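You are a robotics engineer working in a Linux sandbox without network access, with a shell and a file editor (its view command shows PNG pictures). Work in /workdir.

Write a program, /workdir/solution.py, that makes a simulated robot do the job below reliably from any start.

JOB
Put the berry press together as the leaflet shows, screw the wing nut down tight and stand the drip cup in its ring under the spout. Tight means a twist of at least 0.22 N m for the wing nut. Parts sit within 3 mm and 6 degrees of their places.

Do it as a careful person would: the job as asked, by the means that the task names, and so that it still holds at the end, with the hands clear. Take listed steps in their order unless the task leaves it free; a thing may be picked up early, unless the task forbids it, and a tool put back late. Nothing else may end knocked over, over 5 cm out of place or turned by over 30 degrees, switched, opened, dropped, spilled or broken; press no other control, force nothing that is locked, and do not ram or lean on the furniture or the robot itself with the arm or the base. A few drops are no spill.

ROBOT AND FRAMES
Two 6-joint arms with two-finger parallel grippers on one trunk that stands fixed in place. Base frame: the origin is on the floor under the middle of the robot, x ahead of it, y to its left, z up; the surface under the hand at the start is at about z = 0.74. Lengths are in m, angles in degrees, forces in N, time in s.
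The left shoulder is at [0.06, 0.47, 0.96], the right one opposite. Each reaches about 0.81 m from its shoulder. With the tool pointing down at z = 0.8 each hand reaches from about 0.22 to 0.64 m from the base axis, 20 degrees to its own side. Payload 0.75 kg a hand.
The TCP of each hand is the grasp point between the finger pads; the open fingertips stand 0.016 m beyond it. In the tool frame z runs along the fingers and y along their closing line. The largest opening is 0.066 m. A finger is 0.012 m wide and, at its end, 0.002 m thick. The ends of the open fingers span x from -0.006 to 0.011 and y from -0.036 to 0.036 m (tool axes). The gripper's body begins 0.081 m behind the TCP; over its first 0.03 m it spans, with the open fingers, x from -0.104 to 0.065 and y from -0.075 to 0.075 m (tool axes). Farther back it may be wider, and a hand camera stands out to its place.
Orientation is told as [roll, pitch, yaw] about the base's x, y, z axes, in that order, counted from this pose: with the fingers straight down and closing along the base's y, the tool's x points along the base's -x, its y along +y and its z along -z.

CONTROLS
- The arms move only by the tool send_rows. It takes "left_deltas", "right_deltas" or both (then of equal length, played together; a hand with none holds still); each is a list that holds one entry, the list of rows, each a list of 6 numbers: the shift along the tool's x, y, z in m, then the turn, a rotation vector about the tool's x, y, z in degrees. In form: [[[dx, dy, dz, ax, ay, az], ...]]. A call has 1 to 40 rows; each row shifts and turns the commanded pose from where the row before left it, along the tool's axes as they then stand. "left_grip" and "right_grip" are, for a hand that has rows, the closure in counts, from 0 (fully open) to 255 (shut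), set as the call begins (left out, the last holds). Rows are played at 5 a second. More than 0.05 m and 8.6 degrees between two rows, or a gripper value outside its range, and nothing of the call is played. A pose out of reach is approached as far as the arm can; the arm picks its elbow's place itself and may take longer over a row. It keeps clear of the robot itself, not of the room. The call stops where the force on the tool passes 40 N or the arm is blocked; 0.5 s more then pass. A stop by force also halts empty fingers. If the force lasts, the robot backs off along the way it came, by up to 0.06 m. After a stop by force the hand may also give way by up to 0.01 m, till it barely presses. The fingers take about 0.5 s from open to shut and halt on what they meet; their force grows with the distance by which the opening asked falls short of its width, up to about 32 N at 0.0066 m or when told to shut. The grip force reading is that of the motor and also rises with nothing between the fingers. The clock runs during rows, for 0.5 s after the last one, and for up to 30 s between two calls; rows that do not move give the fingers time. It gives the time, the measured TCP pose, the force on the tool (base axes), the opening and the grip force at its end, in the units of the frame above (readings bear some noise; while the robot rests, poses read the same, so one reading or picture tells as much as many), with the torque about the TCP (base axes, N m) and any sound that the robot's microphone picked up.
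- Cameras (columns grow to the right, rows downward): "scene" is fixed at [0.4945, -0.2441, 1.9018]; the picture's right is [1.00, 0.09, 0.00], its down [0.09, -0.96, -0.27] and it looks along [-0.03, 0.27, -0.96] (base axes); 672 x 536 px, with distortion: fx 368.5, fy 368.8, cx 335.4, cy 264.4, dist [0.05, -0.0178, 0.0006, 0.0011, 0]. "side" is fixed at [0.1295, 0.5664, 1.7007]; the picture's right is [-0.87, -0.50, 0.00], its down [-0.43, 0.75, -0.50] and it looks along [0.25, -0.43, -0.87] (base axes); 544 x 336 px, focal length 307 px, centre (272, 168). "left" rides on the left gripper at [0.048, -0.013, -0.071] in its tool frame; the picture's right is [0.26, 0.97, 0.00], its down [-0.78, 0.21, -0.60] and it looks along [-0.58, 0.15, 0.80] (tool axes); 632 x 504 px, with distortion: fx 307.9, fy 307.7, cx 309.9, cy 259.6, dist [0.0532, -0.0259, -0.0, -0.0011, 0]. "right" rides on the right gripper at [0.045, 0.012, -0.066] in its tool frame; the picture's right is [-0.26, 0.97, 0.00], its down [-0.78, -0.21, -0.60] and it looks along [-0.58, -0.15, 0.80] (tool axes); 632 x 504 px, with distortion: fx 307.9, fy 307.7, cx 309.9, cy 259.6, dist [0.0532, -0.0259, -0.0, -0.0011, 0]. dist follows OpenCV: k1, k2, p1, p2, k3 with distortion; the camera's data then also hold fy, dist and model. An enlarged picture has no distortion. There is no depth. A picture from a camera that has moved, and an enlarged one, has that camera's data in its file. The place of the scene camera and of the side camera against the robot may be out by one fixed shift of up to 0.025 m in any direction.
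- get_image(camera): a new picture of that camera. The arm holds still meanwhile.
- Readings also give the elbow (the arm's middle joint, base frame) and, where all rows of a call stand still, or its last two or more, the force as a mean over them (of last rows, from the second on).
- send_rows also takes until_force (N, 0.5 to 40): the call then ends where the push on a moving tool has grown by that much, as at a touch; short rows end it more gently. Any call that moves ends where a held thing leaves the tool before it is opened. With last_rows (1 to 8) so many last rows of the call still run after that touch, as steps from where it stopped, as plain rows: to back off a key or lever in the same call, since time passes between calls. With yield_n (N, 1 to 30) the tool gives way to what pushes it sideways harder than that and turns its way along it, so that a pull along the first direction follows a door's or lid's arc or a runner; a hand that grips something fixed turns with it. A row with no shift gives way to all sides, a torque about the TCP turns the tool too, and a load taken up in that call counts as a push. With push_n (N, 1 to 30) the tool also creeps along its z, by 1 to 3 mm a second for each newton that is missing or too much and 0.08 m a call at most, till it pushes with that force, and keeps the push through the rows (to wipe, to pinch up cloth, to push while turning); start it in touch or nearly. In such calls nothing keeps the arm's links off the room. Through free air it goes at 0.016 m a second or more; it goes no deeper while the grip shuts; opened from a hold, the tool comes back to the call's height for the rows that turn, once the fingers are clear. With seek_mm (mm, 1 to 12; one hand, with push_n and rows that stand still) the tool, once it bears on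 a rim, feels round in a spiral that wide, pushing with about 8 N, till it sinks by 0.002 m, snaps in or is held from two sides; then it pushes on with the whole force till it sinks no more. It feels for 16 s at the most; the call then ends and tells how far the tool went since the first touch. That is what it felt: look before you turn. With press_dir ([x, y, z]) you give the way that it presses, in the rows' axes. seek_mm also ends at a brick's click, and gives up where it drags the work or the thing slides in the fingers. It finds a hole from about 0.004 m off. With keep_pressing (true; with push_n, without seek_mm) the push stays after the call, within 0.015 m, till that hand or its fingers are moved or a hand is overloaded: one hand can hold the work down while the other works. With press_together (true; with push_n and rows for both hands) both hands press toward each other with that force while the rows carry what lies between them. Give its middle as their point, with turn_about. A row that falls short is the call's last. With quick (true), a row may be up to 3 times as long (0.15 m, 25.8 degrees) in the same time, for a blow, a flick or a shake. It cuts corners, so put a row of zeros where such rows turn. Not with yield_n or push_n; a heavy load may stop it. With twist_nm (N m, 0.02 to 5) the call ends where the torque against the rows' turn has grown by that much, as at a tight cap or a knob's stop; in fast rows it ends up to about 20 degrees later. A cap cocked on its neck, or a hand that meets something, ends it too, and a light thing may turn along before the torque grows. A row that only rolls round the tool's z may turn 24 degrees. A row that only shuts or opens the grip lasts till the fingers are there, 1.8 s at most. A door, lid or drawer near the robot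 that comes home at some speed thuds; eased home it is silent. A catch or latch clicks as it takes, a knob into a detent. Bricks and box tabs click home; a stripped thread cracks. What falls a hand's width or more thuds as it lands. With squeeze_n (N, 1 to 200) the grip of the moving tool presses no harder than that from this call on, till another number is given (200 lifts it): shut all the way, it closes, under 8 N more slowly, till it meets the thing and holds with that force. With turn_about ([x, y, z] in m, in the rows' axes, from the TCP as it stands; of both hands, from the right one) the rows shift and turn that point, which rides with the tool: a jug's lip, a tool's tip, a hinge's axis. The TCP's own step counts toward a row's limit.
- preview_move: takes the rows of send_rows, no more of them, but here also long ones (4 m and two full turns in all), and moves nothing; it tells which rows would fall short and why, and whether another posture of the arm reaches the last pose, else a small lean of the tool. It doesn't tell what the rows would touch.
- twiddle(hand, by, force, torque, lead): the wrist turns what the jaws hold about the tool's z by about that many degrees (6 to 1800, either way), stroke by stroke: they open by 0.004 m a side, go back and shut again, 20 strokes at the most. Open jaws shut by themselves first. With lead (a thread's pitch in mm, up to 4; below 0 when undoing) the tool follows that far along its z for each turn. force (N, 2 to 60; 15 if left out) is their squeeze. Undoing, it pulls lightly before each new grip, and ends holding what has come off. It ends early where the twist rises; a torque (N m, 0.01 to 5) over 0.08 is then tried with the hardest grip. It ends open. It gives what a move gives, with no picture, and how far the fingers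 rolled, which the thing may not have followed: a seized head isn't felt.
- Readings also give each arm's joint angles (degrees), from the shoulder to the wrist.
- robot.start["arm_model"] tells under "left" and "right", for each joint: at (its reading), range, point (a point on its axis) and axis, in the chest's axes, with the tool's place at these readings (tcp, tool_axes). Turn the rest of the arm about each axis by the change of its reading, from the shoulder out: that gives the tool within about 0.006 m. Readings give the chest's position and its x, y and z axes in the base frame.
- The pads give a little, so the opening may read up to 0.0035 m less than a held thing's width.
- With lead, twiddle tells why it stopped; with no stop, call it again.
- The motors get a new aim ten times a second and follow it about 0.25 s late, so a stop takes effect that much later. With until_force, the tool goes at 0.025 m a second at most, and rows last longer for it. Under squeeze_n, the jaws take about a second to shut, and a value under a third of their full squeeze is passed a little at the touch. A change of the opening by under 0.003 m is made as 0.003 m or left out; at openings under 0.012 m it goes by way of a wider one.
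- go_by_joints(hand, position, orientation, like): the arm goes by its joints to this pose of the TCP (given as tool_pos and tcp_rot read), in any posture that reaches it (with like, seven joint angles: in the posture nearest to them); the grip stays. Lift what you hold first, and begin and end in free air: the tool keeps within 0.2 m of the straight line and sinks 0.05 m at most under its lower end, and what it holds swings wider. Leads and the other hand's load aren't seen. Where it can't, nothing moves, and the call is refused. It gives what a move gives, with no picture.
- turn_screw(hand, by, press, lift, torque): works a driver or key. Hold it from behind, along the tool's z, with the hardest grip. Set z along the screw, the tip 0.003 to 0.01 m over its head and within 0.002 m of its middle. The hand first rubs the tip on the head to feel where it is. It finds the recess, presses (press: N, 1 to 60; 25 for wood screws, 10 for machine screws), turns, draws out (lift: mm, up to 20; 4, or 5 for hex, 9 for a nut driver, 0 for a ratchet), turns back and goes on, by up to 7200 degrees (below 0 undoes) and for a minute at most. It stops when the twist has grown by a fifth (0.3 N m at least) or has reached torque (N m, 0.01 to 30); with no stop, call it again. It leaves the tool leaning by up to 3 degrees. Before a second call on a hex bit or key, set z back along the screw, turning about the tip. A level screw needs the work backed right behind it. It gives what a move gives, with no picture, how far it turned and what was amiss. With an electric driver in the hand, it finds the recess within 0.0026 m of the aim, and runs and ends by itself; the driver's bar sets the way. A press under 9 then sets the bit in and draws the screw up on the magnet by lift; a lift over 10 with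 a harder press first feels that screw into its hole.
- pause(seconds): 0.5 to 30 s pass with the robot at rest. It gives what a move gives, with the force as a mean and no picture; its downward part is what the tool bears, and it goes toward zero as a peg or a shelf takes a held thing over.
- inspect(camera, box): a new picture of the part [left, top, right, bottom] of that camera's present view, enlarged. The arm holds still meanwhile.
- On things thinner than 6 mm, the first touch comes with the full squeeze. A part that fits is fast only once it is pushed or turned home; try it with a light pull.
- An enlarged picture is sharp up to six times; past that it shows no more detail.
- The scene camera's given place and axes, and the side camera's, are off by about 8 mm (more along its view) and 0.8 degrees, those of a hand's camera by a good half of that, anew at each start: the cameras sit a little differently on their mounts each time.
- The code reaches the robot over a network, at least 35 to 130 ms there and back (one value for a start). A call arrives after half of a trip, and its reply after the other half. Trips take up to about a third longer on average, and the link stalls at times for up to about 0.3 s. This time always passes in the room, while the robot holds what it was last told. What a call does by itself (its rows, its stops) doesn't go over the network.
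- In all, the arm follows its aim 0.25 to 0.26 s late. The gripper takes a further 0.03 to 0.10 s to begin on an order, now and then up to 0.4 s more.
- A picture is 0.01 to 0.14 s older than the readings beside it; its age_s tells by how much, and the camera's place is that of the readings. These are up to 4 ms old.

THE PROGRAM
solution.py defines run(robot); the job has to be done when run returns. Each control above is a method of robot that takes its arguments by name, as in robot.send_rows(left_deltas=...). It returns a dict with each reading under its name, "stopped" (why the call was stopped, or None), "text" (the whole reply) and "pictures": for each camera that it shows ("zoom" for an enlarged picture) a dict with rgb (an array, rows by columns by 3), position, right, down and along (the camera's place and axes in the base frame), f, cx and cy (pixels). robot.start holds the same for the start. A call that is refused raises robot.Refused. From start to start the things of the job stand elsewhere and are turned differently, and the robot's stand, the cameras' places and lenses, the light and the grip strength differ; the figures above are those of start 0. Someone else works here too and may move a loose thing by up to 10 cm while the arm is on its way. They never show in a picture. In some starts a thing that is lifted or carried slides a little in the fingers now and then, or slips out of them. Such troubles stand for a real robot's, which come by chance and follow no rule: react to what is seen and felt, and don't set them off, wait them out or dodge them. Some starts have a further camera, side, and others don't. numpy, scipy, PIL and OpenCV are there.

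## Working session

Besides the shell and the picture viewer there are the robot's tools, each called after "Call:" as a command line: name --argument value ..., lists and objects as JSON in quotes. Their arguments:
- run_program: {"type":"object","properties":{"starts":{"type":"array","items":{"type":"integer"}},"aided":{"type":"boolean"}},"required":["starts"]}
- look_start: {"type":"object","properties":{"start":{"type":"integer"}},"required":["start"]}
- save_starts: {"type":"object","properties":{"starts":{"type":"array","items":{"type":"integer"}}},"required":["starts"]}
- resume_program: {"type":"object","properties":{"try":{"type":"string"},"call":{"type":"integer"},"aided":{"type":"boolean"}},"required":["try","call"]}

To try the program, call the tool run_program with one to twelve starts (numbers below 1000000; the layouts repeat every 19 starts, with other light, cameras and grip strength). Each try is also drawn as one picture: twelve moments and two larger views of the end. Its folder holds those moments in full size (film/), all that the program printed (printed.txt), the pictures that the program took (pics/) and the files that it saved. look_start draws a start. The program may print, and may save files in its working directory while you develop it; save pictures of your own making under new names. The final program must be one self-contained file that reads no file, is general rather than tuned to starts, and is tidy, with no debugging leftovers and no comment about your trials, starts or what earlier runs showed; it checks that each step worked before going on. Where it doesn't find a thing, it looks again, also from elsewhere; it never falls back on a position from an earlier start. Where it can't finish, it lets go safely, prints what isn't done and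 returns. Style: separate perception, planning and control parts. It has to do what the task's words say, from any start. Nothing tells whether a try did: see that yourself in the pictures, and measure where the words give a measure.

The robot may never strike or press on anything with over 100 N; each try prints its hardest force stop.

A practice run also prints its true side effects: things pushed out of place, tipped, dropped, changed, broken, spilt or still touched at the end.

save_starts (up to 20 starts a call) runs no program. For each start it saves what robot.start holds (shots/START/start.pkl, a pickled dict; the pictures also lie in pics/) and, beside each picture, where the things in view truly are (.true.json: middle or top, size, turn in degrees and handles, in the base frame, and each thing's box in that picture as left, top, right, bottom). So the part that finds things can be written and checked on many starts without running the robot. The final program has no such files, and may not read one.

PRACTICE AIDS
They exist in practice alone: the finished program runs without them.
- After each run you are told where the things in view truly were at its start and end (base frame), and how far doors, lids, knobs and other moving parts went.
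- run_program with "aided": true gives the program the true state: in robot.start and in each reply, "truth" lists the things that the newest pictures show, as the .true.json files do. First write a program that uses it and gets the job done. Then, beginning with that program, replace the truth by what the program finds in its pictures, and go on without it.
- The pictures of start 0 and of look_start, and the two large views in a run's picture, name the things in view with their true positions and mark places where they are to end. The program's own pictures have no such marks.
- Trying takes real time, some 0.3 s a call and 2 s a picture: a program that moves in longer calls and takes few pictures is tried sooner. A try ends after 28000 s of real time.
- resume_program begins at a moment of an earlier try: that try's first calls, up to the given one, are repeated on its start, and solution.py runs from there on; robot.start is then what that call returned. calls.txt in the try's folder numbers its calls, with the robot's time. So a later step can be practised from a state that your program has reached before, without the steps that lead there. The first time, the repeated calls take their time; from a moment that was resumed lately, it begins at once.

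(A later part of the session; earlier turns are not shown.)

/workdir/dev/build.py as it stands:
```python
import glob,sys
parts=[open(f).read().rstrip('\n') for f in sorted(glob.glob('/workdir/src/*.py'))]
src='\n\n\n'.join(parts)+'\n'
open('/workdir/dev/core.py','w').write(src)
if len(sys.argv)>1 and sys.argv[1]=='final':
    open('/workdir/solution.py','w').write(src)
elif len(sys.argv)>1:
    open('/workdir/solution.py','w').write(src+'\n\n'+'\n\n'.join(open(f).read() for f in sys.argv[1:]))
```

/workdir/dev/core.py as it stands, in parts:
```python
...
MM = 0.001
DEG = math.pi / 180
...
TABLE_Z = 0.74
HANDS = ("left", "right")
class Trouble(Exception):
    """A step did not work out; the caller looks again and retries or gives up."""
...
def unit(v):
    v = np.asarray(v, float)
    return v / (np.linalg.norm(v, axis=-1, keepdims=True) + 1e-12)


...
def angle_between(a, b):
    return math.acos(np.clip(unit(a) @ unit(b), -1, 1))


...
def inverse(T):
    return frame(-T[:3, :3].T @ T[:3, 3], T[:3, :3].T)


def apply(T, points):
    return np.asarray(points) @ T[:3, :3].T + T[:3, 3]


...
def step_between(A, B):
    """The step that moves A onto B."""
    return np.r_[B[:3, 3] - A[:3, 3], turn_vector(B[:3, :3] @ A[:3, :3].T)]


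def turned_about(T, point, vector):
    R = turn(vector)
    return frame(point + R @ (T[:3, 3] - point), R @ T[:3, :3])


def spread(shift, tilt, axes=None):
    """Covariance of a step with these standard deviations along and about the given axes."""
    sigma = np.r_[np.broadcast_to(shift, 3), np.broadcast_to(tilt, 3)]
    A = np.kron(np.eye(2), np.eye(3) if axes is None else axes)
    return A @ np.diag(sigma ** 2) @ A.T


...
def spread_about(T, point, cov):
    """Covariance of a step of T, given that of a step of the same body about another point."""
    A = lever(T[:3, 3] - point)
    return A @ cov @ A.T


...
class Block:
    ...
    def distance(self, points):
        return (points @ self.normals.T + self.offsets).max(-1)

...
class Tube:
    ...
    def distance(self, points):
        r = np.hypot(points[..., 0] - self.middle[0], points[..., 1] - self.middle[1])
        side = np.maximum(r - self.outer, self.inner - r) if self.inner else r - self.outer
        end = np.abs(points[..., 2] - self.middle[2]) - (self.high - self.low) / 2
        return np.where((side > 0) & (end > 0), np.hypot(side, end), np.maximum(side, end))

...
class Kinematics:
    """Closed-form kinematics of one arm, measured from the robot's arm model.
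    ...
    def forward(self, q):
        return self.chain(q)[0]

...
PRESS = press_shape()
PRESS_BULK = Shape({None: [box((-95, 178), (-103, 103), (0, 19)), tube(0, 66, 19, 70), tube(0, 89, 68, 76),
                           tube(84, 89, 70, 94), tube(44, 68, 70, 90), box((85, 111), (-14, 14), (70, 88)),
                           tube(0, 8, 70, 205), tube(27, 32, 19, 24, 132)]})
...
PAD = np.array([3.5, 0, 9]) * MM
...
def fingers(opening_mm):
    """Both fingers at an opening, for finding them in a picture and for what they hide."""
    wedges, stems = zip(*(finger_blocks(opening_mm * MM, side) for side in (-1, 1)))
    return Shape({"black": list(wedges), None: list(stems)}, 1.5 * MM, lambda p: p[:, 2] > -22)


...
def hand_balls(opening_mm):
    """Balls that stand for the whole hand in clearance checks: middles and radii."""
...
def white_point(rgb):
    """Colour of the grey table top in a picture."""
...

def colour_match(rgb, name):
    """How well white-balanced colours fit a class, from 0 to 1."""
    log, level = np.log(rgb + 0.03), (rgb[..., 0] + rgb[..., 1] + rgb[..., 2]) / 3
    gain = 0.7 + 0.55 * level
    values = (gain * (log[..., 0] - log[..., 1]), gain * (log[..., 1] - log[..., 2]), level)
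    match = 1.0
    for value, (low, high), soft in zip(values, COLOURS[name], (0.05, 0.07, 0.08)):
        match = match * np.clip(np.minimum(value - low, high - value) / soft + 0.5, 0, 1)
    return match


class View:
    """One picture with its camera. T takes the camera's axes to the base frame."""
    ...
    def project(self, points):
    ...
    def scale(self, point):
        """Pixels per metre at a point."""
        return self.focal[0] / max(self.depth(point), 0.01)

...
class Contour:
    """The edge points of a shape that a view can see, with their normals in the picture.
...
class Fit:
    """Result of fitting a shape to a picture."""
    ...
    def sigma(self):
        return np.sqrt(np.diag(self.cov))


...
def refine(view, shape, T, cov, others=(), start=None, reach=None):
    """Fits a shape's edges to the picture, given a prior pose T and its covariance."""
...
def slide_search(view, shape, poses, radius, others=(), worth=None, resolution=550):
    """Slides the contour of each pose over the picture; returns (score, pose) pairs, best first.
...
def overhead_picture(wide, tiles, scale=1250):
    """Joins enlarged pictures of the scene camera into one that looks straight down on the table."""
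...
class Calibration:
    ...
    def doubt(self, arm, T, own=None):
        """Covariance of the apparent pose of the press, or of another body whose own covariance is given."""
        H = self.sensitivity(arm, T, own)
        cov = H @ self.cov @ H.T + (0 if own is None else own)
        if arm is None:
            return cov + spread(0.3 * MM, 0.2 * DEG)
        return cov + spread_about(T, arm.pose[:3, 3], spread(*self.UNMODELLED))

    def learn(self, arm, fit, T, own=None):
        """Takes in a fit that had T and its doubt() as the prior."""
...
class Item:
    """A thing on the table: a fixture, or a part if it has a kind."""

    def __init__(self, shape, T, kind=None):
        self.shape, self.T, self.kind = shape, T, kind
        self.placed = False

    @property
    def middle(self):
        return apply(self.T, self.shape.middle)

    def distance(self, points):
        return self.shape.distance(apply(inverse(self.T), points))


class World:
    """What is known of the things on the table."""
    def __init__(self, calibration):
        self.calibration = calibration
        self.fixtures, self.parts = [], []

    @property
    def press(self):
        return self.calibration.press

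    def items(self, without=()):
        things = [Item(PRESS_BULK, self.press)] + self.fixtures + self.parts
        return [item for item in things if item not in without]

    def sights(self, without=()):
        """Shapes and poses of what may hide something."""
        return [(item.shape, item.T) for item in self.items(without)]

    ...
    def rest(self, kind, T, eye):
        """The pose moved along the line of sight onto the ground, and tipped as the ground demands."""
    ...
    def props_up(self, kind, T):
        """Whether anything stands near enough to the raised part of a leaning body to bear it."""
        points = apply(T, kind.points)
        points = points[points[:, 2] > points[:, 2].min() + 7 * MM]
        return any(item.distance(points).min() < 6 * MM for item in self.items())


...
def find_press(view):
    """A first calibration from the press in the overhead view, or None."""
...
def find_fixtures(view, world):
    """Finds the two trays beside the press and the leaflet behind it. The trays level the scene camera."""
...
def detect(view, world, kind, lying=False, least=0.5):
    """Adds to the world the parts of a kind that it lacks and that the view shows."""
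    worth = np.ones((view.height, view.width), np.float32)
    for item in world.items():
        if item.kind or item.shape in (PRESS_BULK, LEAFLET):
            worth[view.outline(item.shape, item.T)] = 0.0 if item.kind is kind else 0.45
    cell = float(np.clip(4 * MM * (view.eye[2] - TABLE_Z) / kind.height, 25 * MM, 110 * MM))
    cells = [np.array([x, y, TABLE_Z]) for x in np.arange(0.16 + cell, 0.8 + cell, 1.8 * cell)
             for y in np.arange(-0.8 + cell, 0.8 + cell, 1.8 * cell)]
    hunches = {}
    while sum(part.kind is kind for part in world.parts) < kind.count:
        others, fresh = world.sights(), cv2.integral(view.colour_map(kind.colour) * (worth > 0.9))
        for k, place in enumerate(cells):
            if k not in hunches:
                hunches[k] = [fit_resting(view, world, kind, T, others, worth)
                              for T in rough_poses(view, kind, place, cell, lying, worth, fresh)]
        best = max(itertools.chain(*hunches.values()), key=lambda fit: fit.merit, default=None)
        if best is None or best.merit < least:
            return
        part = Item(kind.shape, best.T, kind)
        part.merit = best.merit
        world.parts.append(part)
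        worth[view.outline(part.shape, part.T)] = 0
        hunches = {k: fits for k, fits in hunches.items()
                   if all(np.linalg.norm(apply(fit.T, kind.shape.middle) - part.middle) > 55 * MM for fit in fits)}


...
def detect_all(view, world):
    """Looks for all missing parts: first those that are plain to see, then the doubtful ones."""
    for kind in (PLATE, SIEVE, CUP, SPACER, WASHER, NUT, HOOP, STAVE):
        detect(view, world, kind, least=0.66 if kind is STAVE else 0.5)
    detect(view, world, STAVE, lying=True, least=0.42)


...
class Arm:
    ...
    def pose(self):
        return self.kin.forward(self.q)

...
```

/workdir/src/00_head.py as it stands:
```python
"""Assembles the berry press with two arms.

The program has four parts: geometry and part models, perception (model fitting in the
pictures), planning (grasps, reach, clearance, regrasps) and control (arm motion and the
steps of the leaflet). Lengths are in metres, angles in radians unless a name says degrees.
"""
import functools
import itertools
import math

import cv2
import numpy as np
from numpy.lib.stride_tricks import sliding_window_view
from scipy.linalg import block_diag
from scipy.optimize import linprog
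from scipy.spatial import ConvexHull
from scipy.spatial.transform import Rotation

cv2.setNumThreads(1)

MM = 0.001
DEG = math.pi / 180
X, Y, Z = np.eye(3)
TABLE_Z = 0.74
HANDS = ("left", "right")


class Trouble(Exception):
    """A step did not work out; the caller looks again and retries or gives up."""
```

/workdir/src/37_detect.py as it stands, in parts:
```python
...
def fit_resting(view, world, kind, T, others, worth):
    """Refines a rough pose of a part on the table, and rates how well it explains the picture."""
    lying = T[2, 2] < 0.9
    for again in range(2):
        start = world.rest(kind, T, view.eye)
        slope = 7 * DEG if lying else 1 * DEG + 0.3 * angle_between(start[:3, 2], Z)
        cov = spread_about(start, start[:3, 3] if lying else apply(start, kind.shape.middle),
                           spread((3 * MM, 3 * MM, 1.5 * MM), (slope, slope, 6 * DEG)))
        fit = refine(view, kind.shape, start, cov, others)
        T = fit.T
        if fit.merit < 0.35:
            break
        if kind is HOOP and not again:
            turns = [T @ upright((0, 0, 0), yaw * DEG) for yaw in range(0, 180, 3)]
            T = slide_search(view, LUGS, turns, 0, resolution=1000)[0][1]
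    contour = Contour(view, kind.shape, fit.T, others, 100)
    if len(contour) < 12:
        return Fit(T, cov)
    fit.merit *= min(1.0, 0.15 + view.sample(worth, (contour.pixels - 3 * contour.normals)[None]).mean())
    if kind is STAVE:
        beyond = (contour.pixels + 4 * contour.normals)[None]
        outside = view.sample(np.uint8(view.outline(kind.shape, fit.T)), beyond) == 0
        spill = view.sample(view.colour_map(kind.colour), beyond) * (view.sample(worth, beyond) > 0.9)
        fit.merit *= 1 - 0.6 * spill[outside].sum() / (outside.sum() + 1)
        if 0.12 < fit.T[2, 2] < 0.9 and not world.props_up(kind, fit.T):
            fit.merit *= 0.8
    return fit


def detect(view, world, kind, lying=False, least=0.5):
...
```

```bash
cd /workdir && export OMP_NUM_THREADS=1 && python3 - <<'EOF'
p='src/37_detect.py'; s=open(p).read()
s=s.replace('''        if 0.12 < fit.T[2, 2] < 0.9 and not world.props_up(kind, fit.T):
            fit.merit *= 0.8
''','''        if 0.12 < fit.T[2, 2] < 0.9 and not world.props_up(kind, fit.T):
            fit.merit *= 0.8
    inside = np.min([item.distance(apply(fit.T, kind.points)) for item in world.items()], axis=0) < -1.5 * MM
    fit.merit *= 1 - min(0.5, 2 * inside.mean())
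''')
open(p,'w').write(s)
EOF
python3 dev/build.py; (python3 dev/det.py "[4,10,0,2,8]" > /tmp/a.txt 2>&1 & python3 dev/det.py "[3,7,13,15,17]" > /tmp/b.txt 2>&1; wait); cat /tmp/a.txt /tmp/b.txt
```

```text
29s 4 3 16 
28s 10 3 16 basket stave@[0.501, 0.243] e[ 2.  4. 15.] tilt 50/71 yaw 0 m0.83
26s 0 3 16 basket stave@[0.264, 0.124] e[ 1. -1.  5.] tilt 85/90 yaw 0 m0.83
23s 2 3 16 
18s 8 3 16 
23s 3 3 16 basket stave@[0.414, 0.173] e[ 8. 26.  4.] tilt 55/57 yaw 0 m0.85|wing nut@[0.511, -0.153] e[-2. -4. -1.] tilt 21/0 yaw -1 m0.64
23s 7 3 16 basket stave@[0.611, 0.143] e[-1. -1.  4.] tilt 84/90 yaw 0 m0.83|basket stave@[0.323, 0.104] e[-3.  3. 15.] tilt 55/78 yaw 0 m0.81|basket stave@[0.523, 0.07] e[-1. -1.  4.] tilt 86/90 yaw 0 m0.83
20s 13 3 16 basket stave@[0.493, 0.241] e[ -1. -11.  36.] tilt 43/71 yaw 0 m0.70
18s 15 3 16 
24s 17 3 16 
```

```bash
cd /workdir && export OMP_NUM_THREADS=1 && cat > dev/build.py <<'EOF'
import glob,sys,re
src='\n\n\n'.join(open(f).read().rstrip('\n') for f in sorted(glob.glob('/workdir/src/*.py')))+'\n'
dbg=open('/workdir/dev/dbg.py').read()
open('/workdir/dev/core.py','w').write(src+'\n\n'+dbg)
if len(sys.argv)>1 and sys.argv[1]=='final':
    open('/workdir/solution.py','w').write(''.join(l for l in src.splitlines(True) if not l.rstrip().endswith('#D')))
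elif len(sys.argv)>1:
    open('/workdir/solution.py','w').write(src+'\n\n'+dbg+'\n\n'+'\n\n'.join(open(f).read() for f in sys.argv[1:] if f!='debug'))
EOF
cat > dev/dbg.py <<'EOF'
import pickle, time, os
DBG=dict(n=0,t0=time.time(),truth=None,live=os.path.basename(os.getcwd())!='workdir',calls=0)
def r1(v,k=1000,d=1): return np.round(np.asarray(v,float)*k,d).tolist()
def rs(s): return f'{r1(s[:3])}mm {r1(s[3:],1/DEG)}deg'
def log(*a): print(f"[{time.time()-DBG['t0']:.0f} c{DBG['calls']}]",*a,flush=True)
def snap(tag,view,items,others=()):
    if not DBG['live']: return
    DBG['n']+=1; im=np.ascontiguousarray(view.raw[:,:,::-1])
    for shape,T in items:
        c=Contour(view,shape,T,others,700)
        for p,cr in zip(c.pixels,c.crease): cv2.circle(im,(int(p[0]*8),int(p[1]*8)),6,(255,255,0) if cr else (0,255,0),-1,cv2.LINE_AA,3)
    s=f"{DBG['n']} c{DBG['calls']} {tag}"; cv2.putText(im,s,(4,18),0,.6,(0,0,0),4); cv2.putText(im,s,(4,18),0,.6,(0,255,255),1)
    cv2.imwrite(f"s{DBG['n']:03d}.jpg",im,[1,85])
def keep(tag,**k):
    if DBG['live']: pickle.dump(k,open(f"k{DBG['calls']:04d}_{tag}.pkl",'wb'))
class Spy:
    def __init__(s,robot): s.r=robot; s.start=robot.start; s.Refused=robot.Refused
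    def __getattr__(s,name):
        def f(**k):
            DBG['calls']+=1; r=getattr(s.r,name)(**k)
            if r.get('truth'): DBG['truth']=r['truth']
            return r
        return f
EOF
cat > src/38_eyes.py <<'EOF'
class Eyes:
    """Takes pictures and keeps the world up to date."""

    def __init__(self, robot):
        self.robot, self.world = robot, None
        self.tints, self.mounts, self.scene_given = {}, {}, None

    def overhead(self):
        """A sharp view of the whole table, joined from enlarged pictures of the scene camera."""
        wide = self.robot.get_image(camera="scene")["pictures"]["scene"]
        whole = View(wide, 1)
        pixels = whole.project(np.array(list(itertools.product((0.18, 0.84), (-0.8, 0.8), (TABLE_Z, TABLE_Z + 0.08)))))
        full = np.array([whole.width, whole.height])
        size = full // 3.5
        low, high = np.clip(pixels.min(0), 0, full - size), np.clip(pixels.max(0), size, full)
        counts = np.ceil((high - low - 8) / (size - 8)).astype(int)
        corners = itertools.product(*(np.linspace(low[k], high[k] - size[k], counts[k]) for k in range(2)))
        tiles = [self.robot.inspect(camera="scene", box=[int(value) for value in (*corner, *(corner + size))])
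                 ["pictures"]["zoom"] for corner in np.floor(list(corners))]
        picture = overhead_picture(wide, tiles)
        return View(picture, white_point(picture["rgb"][250:750, 400:1700]))

    def survey(self):
        """Finds the press and the fixtures at first, and every time the parts that are not yet in place."""
        view = self.overhead()
        if self.world is None:
            calibration = find_press(view)
            if calibration is None:
                raise Trouble("the press is not to be seen")
            self.world = World(calibration)
        if not self.world.fixtures:
            find_fixtures(view, self.world)
        view.T = self.world.calibration.scene
        self.world.parts = [part for part in self.world.parts if part.placed]
        detect_all(view, self.world)
        snap("survey", view, [(item.shape, item.T) for item in self.world.fixtures + self.world.parts])  #D

    def hand_view(self, arm):
        picture = self.robot.get_image(camera=arm.name)["pictures"][arm.name]
        if arm.name not in self.tints:
            self.tints[arm.name] = white_point(self.robot.start["pictures"][arm.name]["rgb"])
        return View(picture, exposed_white(picture["rgb"], self.tints[arm.name]), arm.pose @ arm.camera)

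    def hiding(self, arm, without=()):
        """What may hide something from a hand's camera."""
        own = [(fingers(round(arm.opening / MM)), arm.pose)]
        if arm.held is not None and arm.held not in without:
            own.append((arm.held.shape, arm.pose @ inverse(arm.grasp)))
        return own + self.world.sights([*without, arm.held])

    def learn_mount(self, arm, view):
        """Corrects the place of a hand's camera by where it sees the open fingers."""
        if arm.name not in self.mounts:
            self.mounts[arm.name] = arm.camera, Fit(np.eye(4), spread_about(np.eye(4), arm.camera[:3, 3],
                                                                           spread(4 * MM, 0.5 * DEG)))
        given, best = self.mounts[arm.name]
        view.T, shape = given, fingers(round(arm.opening / MM))
        cov = spread_about(np.eye(4), given[:3, 3], spread(4 * MM, 0.5 * DEG))
        fit = refine(view, shape, np.eye(4), cov, start=refine(view, shape, np.eye(4), cov, reach=30).T, reach=12)
        log("mount", arm.name, round(fit.quality, 2), rs(step_between(np.eye(4), fit.T)))  #D
        if fit.quality > max(0.6, best.quality):
            self.mounts[arm.name] = given, fit
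            arm.camera = inverse(fit.T) @ given
        view.T = arm.pose @ arm.camera

    def see_press(self, arm, view, radius=0.0):
        """The press as it appears to this arm now."""
        T, others = self.world.press, self.hiding(arm, [self.world.press_item])
        cov, start = self.world.calibration.doubt(arm, T), T
        if radius:
            for _, start in slide_search(view, PRESS, [T], radius, others, resolution=400):
                start = refine(view, PRESS, T, cov, others, start, reach=25).T
        fit = refine(view, PRESS, T, cov, others, start)
        log("press", round(fit.quality, 2), round(fit.seen, 2), rs(step_between(T, fit.T)), r1(fit.sigma()[:3], d=2))  #D
        return fit

    def calibrate(self, arm):
        """Learns the arm's errors from a look at the press."""
        view = self.hand_view(arm)
        self.learn_mount(arm, view)
        fit = self.see_press(arm, view, 45 * MM)
        snap("calibrate", view, [(PRESS, fit.T)], self.hiding(arm, [self.world.press_item]))  #D
        if fit.quality > 0.5:
            self.world.calibration.learn(arm, fit, self.world.press)
        return fit.quality > 0.5

    def see_item(self, arm, view, item):
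        """The best fit of a thing on the table near where it is thought to be."""
        others, guesses = self.hiding(arm, [item]), [item.T]
        if item.fresh:
            shift, slope, radius = 1.5 * MM, 1.5 * DEG, 6 * MM
        else:
            shift, slope, radius = 4 * MM, 1 * DEG + min(6 * DEG, 0.5 * angle_between(item.T[:3, 2], Z)), 18 * MM
            guesses += self.other_leans(item)
        fits = []
        for guess in guesses:
            own = spread_about(guess, apply(guess, item.shape.middle), spread(shift, (slope, slope, 4 * DEG)))
            cov = self.world.calibration.doubt(arm, guess, own)
            for _, start in slide_search(view, item.shape, [guess], radius, others, resolution=600):
                fit = refine(view, item.shape, guess, cov, others, start, reach=6 * MM * view.scale(item.middle))
                fits.append(refine(view, item.shape, guess, cov, others, fit.T, reach=5))
        return max(fits, key=lambda fit: fit.merit, default=Fit(item.T, None))

    def other_leans(self, item):
        """Poses that the scene camera can hardly tell from the one it gave."""
        up, eye = item.T[:3, 2], self.world.calibration.scene[:3, 3]
        lean = angle_between(up, Z)
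        if item.kind is None or lean < 8 * DEG:
            return []
        leans = np.array([45, 60, 75, 90]) * DEG if lean > 30 * DEG else [0.0]
        return [self.world.rest(item.kind, turned_about(item.T, item.middle, unit(np.cross(Z, up)) * (other - lean)), eye)
                for other in leans]

    def see_part(self, arm, part, neighbours=False):
        """Measures a loose part from close by, and if asked the things round it."""
        view = self.hand_view(arm)
        keep("part", view=view, pose=arm.pose, T=part.T, kind=part.kind.name, truth=DBG["truth"]) if DBG.get("keep") else 0  #D
        fit = self.see_item(arm, view, part)
        log("see", part.kind.name, round(fit.quality, 2), round(fit.seen, 2), rs(step_between(part.T, fit.T)))  #D
        snap(f"see {fit.quality:.2f}", view, [(part.shape, fit.T)], self.hiding(arm, [part]))  #D
        if fit.merit < 0.45:
            raise Lost(f"the {part.kind.name} is not where it was")
        part.T, part.fresh = fit.T, True
        for item in self.world.fixtures + self.world.parts if neighbours else ():
            if item is not part and not item.placed and item.distance(part.middle[None])[0] < 90 * MM:
                fit = self.see_item(arm, view, item)
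                if fit.quality > 0.6 and fit.seen > (0.5 if item.kind else 0.2):
                    item.T = fit.T

    def see_held(self, arm, view):
        """Measures how the part sits in the fingers."""
        part, T = arm.held, arm.pose @ inverse(arm.grasp)
        own = spread((2.5 * MM, 1 * MM, 2.5 * MM), (2.5 * DEG, 5 * DEG, 2 * DEG), arm.pose[:3, :3])
        cov, others = spread_about(T, apply(arm.pose, PAD), own), self.hiding(arm, [part])
        fit = refine(view, part.shape, T, cov, others)
        fit = refine(view, part.shape, T, cov, others, fit.T, reach=6)
        log("held", round(fit.quality, 2), round(fit.seen, 2), rs(step_between(inverse(arm.grasp), inverse(arm.pose) @ fit.T)), r1(fit.sigma()[:3], d=2))  #D
        if fit.quality > 0.45:
            arm.grasp = inverse(fit.T) @ arm.pose
        return fit.quality > 0.45
EOF
python3 - <<'EOF'
p='src/30_vision.py'; s=open(p).read()
s=s.replace('''def colour_match(rgb, name):''','''def exposed_white(rgb, tint):
    """The table's colour in a picture of a camera whose tint is known but whose exposure varies."""
    pixels = rgb[::3, ::3].reshape(-1, 3) / (tint / tint.mean()) + 1
    level = pixels.mean(1)
    grey = (np.abs(np.diff(np.log(pixels), axis=1)).max(1) < 0.06) & (level > 0.9 * level.mean())
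    white = np.percentile(level[grey], 40) if grey.mean() > 0.03 else 1.55 * level.mean()
    return tint / tint.mean() * white


def colour_match(rgb, name):''')
open(p,'w').write(s)
p='src/00_head.py'; s=open(p).read()
s+='''

class Lost(Trouble):
    """A part is not where it was thought to be."""
'''
open(p,'w').write(s)
p='src/36_world.py'; s=open(p).read()
s=s.replace('''        self.placed = False
''','''        self.placed = False
        self.fresh = False
''').replace('''    """A thing on the table: a fixture, or a part if it has a kind."""''','''    """A thing on the table: a fixture, or a part if it has a kind.

    A placed part is built in. A fresh one has been measured from close by.
    """''')
s=s.replace('''        self.fixtures, self.parts = [], []
''','''        self.fixtures, self.parts = [], []
        self.press_item = Item(PRESS_BULK, calibration.press)
''').replace('''        things = [Item(PRESS_BULK, self.press)] + self.fixtures + self.parts
        return [item for item in things if item not in without]''','''        self.press_item.T = self.press
        return [item for item in [self.press_item] + self.fixtures + self.parts if item not in without]''')
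open(p,'w').write(s)
p='src/37_detect.py'; s=open(p).read()
s=s.replace("        part.merit = best.merit\n","        part.merit = best.merit  #D\n")
open(p,'w').write(s)
EOF
python3 dev/build.py && python3 -c "
import sys; sys.path.insert(0,'dev')
from core import *
import pickle
s=pickle.load(open('shots/0/start.pkl','rb'))
for h in HANDS:
    k=Kinematics(s['arm_model'][h],s['chest position']); print(k.shoulder,k.upper,k.lower,k.hand,k.bend/DEG,k.low/DEG,k.high/DEG)
    print(k.forward(np.radians([35 if h=='left' else -35,-30,75,0,100,0]))[:3,3])
print(len(hand_balls(30)[0]))
for i in list(range(23))+[38,57,1000,1001,1002,1003]:
    s=pickle.load(open(f'shots/{i}/start.pkl','rb'))
    print(i,[np.round(-np.diff(np.log(white_point(s['pictures'][h]['rgb']))),2).tolist()+[int(white_point(s['pictures'][h]['rgb']).mean())] for h in HANDS],s['left_tool_pos'],s['right_tool_pos'])
"
```

```text
[0.06 0.47 0.96] 0.3058471513681303 0.3000211325890228 0.19972105547487976 11.229293223244422 [-175.         -104.           19.22929322 -175.            8.
 -175.        ] [175.  70. 178. 175. 126. 175.]
[0.24700116 0.60093962 1.2981254 ]
[ 0.06 -0.47  0.96] 0.3058668010752393 0.3000063166001676 0.19972826540076893 11.211752546433743 [-175.         -104.           19.21175255 -175.            8.
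 -175.        ] [175.  70. 178. 175. 126. 175.]
[ 0.24691816 -0.60088151  1.29809748]
281
0 [[0.07, 0.1, 120], [0.05, 0.06, 164]] [0.3043, 0.1795, 1.0697] [0.3377, -0.1005, 1.0402]
1 [[0.07, 0.08, 139], [0.03, 0.06, 113]] [0.2722, 0.098, 1.0854] [0.275, -0.0896, 1.0606]
2 [[0.02, 0.05, 132], [-0.01, 0.05, 156]] [0.4598, 0.3407, 0.9979] [0.2771, -0.0798, 1.0633]
3 [[0.05, 0.06, 141], [0.03, 0.06, 111]] [0.3097, 0.1697, 1.0593] [0.342, -0.0842, 1.0179]
4 [[0.04, 0.06, 147], [0.04, 0.05, 126]] [0.3226, 0.1432, 1.0036] [0.3448, -0.0737, 1.0235]
5 [[0.03, 0.05, 148], [0.02, 0.04, 133]] [0.4294, 0.383, 1.0271] [0.3498, -0.0363, 0.9671]
6 [[0.07, 0.05, 128], [0.03, 0.09, 134]] [0.3135, 0.1638, 1.08] [0.347, -0.0636, 1.0297]
7 [[0.04, 0.08, 147], [0.04, 0.05, 138]] [0.2764, 0.0835, 1.0842] [0.3602, -0.2114, 1.0345]
8 [[-0.0, 0.02, 154], [0.05, 0.06, 132]] [0.2783, 0.0767, 1.049] [0.3044, -0.1795, 1.0943]
9 [[0.05, 0.04, 130], [0.01, 0.04, 123]] [0.3323, 0.1168, 0.9906] [0.3449, -0.2359, 1.0494]
10 [[0.07, 0.08, 125], [0.05, 0.07, 128]] [0.3308, 0.2548, 1.058] [0.3498, -0.0415, 0.9671]
11 [[0.01, 0.05, 177], [0.07, 0.09, 164]] [0.3439, 0.0755, 0.9672] [0.4043, -0.2495, 1.0184]
12 [[0.04, 0.05, 147], [0.05, 0.06, 134]] [0.4018, 0.3158, 1.0294] [0.2754, -0.0855, 1.0647]
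13 [[0.03, 0.04, 155], [0.02, 0.05, 160]] [0.3588, 0.2133, 1.0395] [0.3457, -0.0674, 0.9671]
14 [[0.07, 0.08, 141], [0.07, 0.07, 142]] [0.4342, 0.2742, 1.0094] [0.3482, -0.0575, 1.0301]
15 [[0.01, 0.04, 158], [-0.01, 0.04, 153]] [0.2721, 0.0969, 1.0658] [0.3639, -0.2032, 1.011]
16 [[-0.01, 0.05, 126], [0.09, 0.11, 121]] [0.2942, 0.4053, 1.0842] [0.3515, -0.0024, 0.9667]
17 [[0.01, 0.03, 131], [0.01, 0.03, 137]] [0.2786, 0.0754, 1.0564] [0.3352, -0.249, 1.0512]
18 [[0.05, 0.05, 165], [0.07, 0.06, 159]] [0.3273, 0.1326, 1.0455] [0.3302, -0.1247, 1.055]
19 [[0.07, 0.1, 132], [0.01, 0.05, 136]] [0.3087, 0.1716, 1.0582] [0.3299, -0.1236, 1.0165]
20 [[0.05, 0.06, 129], [0.08, 0.08, 125]] [0.3346, 0.1121, 1.0375] [0.3177, -0.1536, 1.0502]
21 [[0.05, 0.09, 156], [0.06, 0.08, 144]] [0.3524, 0.2242, 1.0198] [0.3467, -0.0616, 1.023]
22 [[0.01, 0.02, 147], [0.03, 0.03, 135]] [0.4297, 0.2915, 0.9975] [0.335, -0.1096, 1.0193]
38 [[0.05, 0.07, 137], [0.04, 0.05, 133]] [0.4017, 0.2246, 1.0035] [0.3216, -0.145, 1.004]
57 [[0.04, 0.06, 139], [0.01, 0.05, 132]] [0.3796, 0.1717, 0.9688] [0.3406, -0.0897, 1.0101]
1000 [[0.03, 0.08, 148], [0.03, 0.07, 142]] [0.366, 0.284, 1.0578] [0.3442, -0.0765, 1.0115]
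1001 [[0.03, 0.04, 195], [0.01, 0.01, 148]] [0.3725, 0.2377, 1.0078] [0.347, -0.0599, 0.9674]
1002 [[0.02, 0.05, 156], [0.02, 0.03, 141]] [0.3527, 0.2238, 1.0535] [0.3424, -0.0825, 0.9917]
1003 [[0.04, 0.08, 132], [0.06, 0.08, 142]] [0.3406, 0.0906, 1.0197] [0.3129, -0.1632, 1.0414]
```

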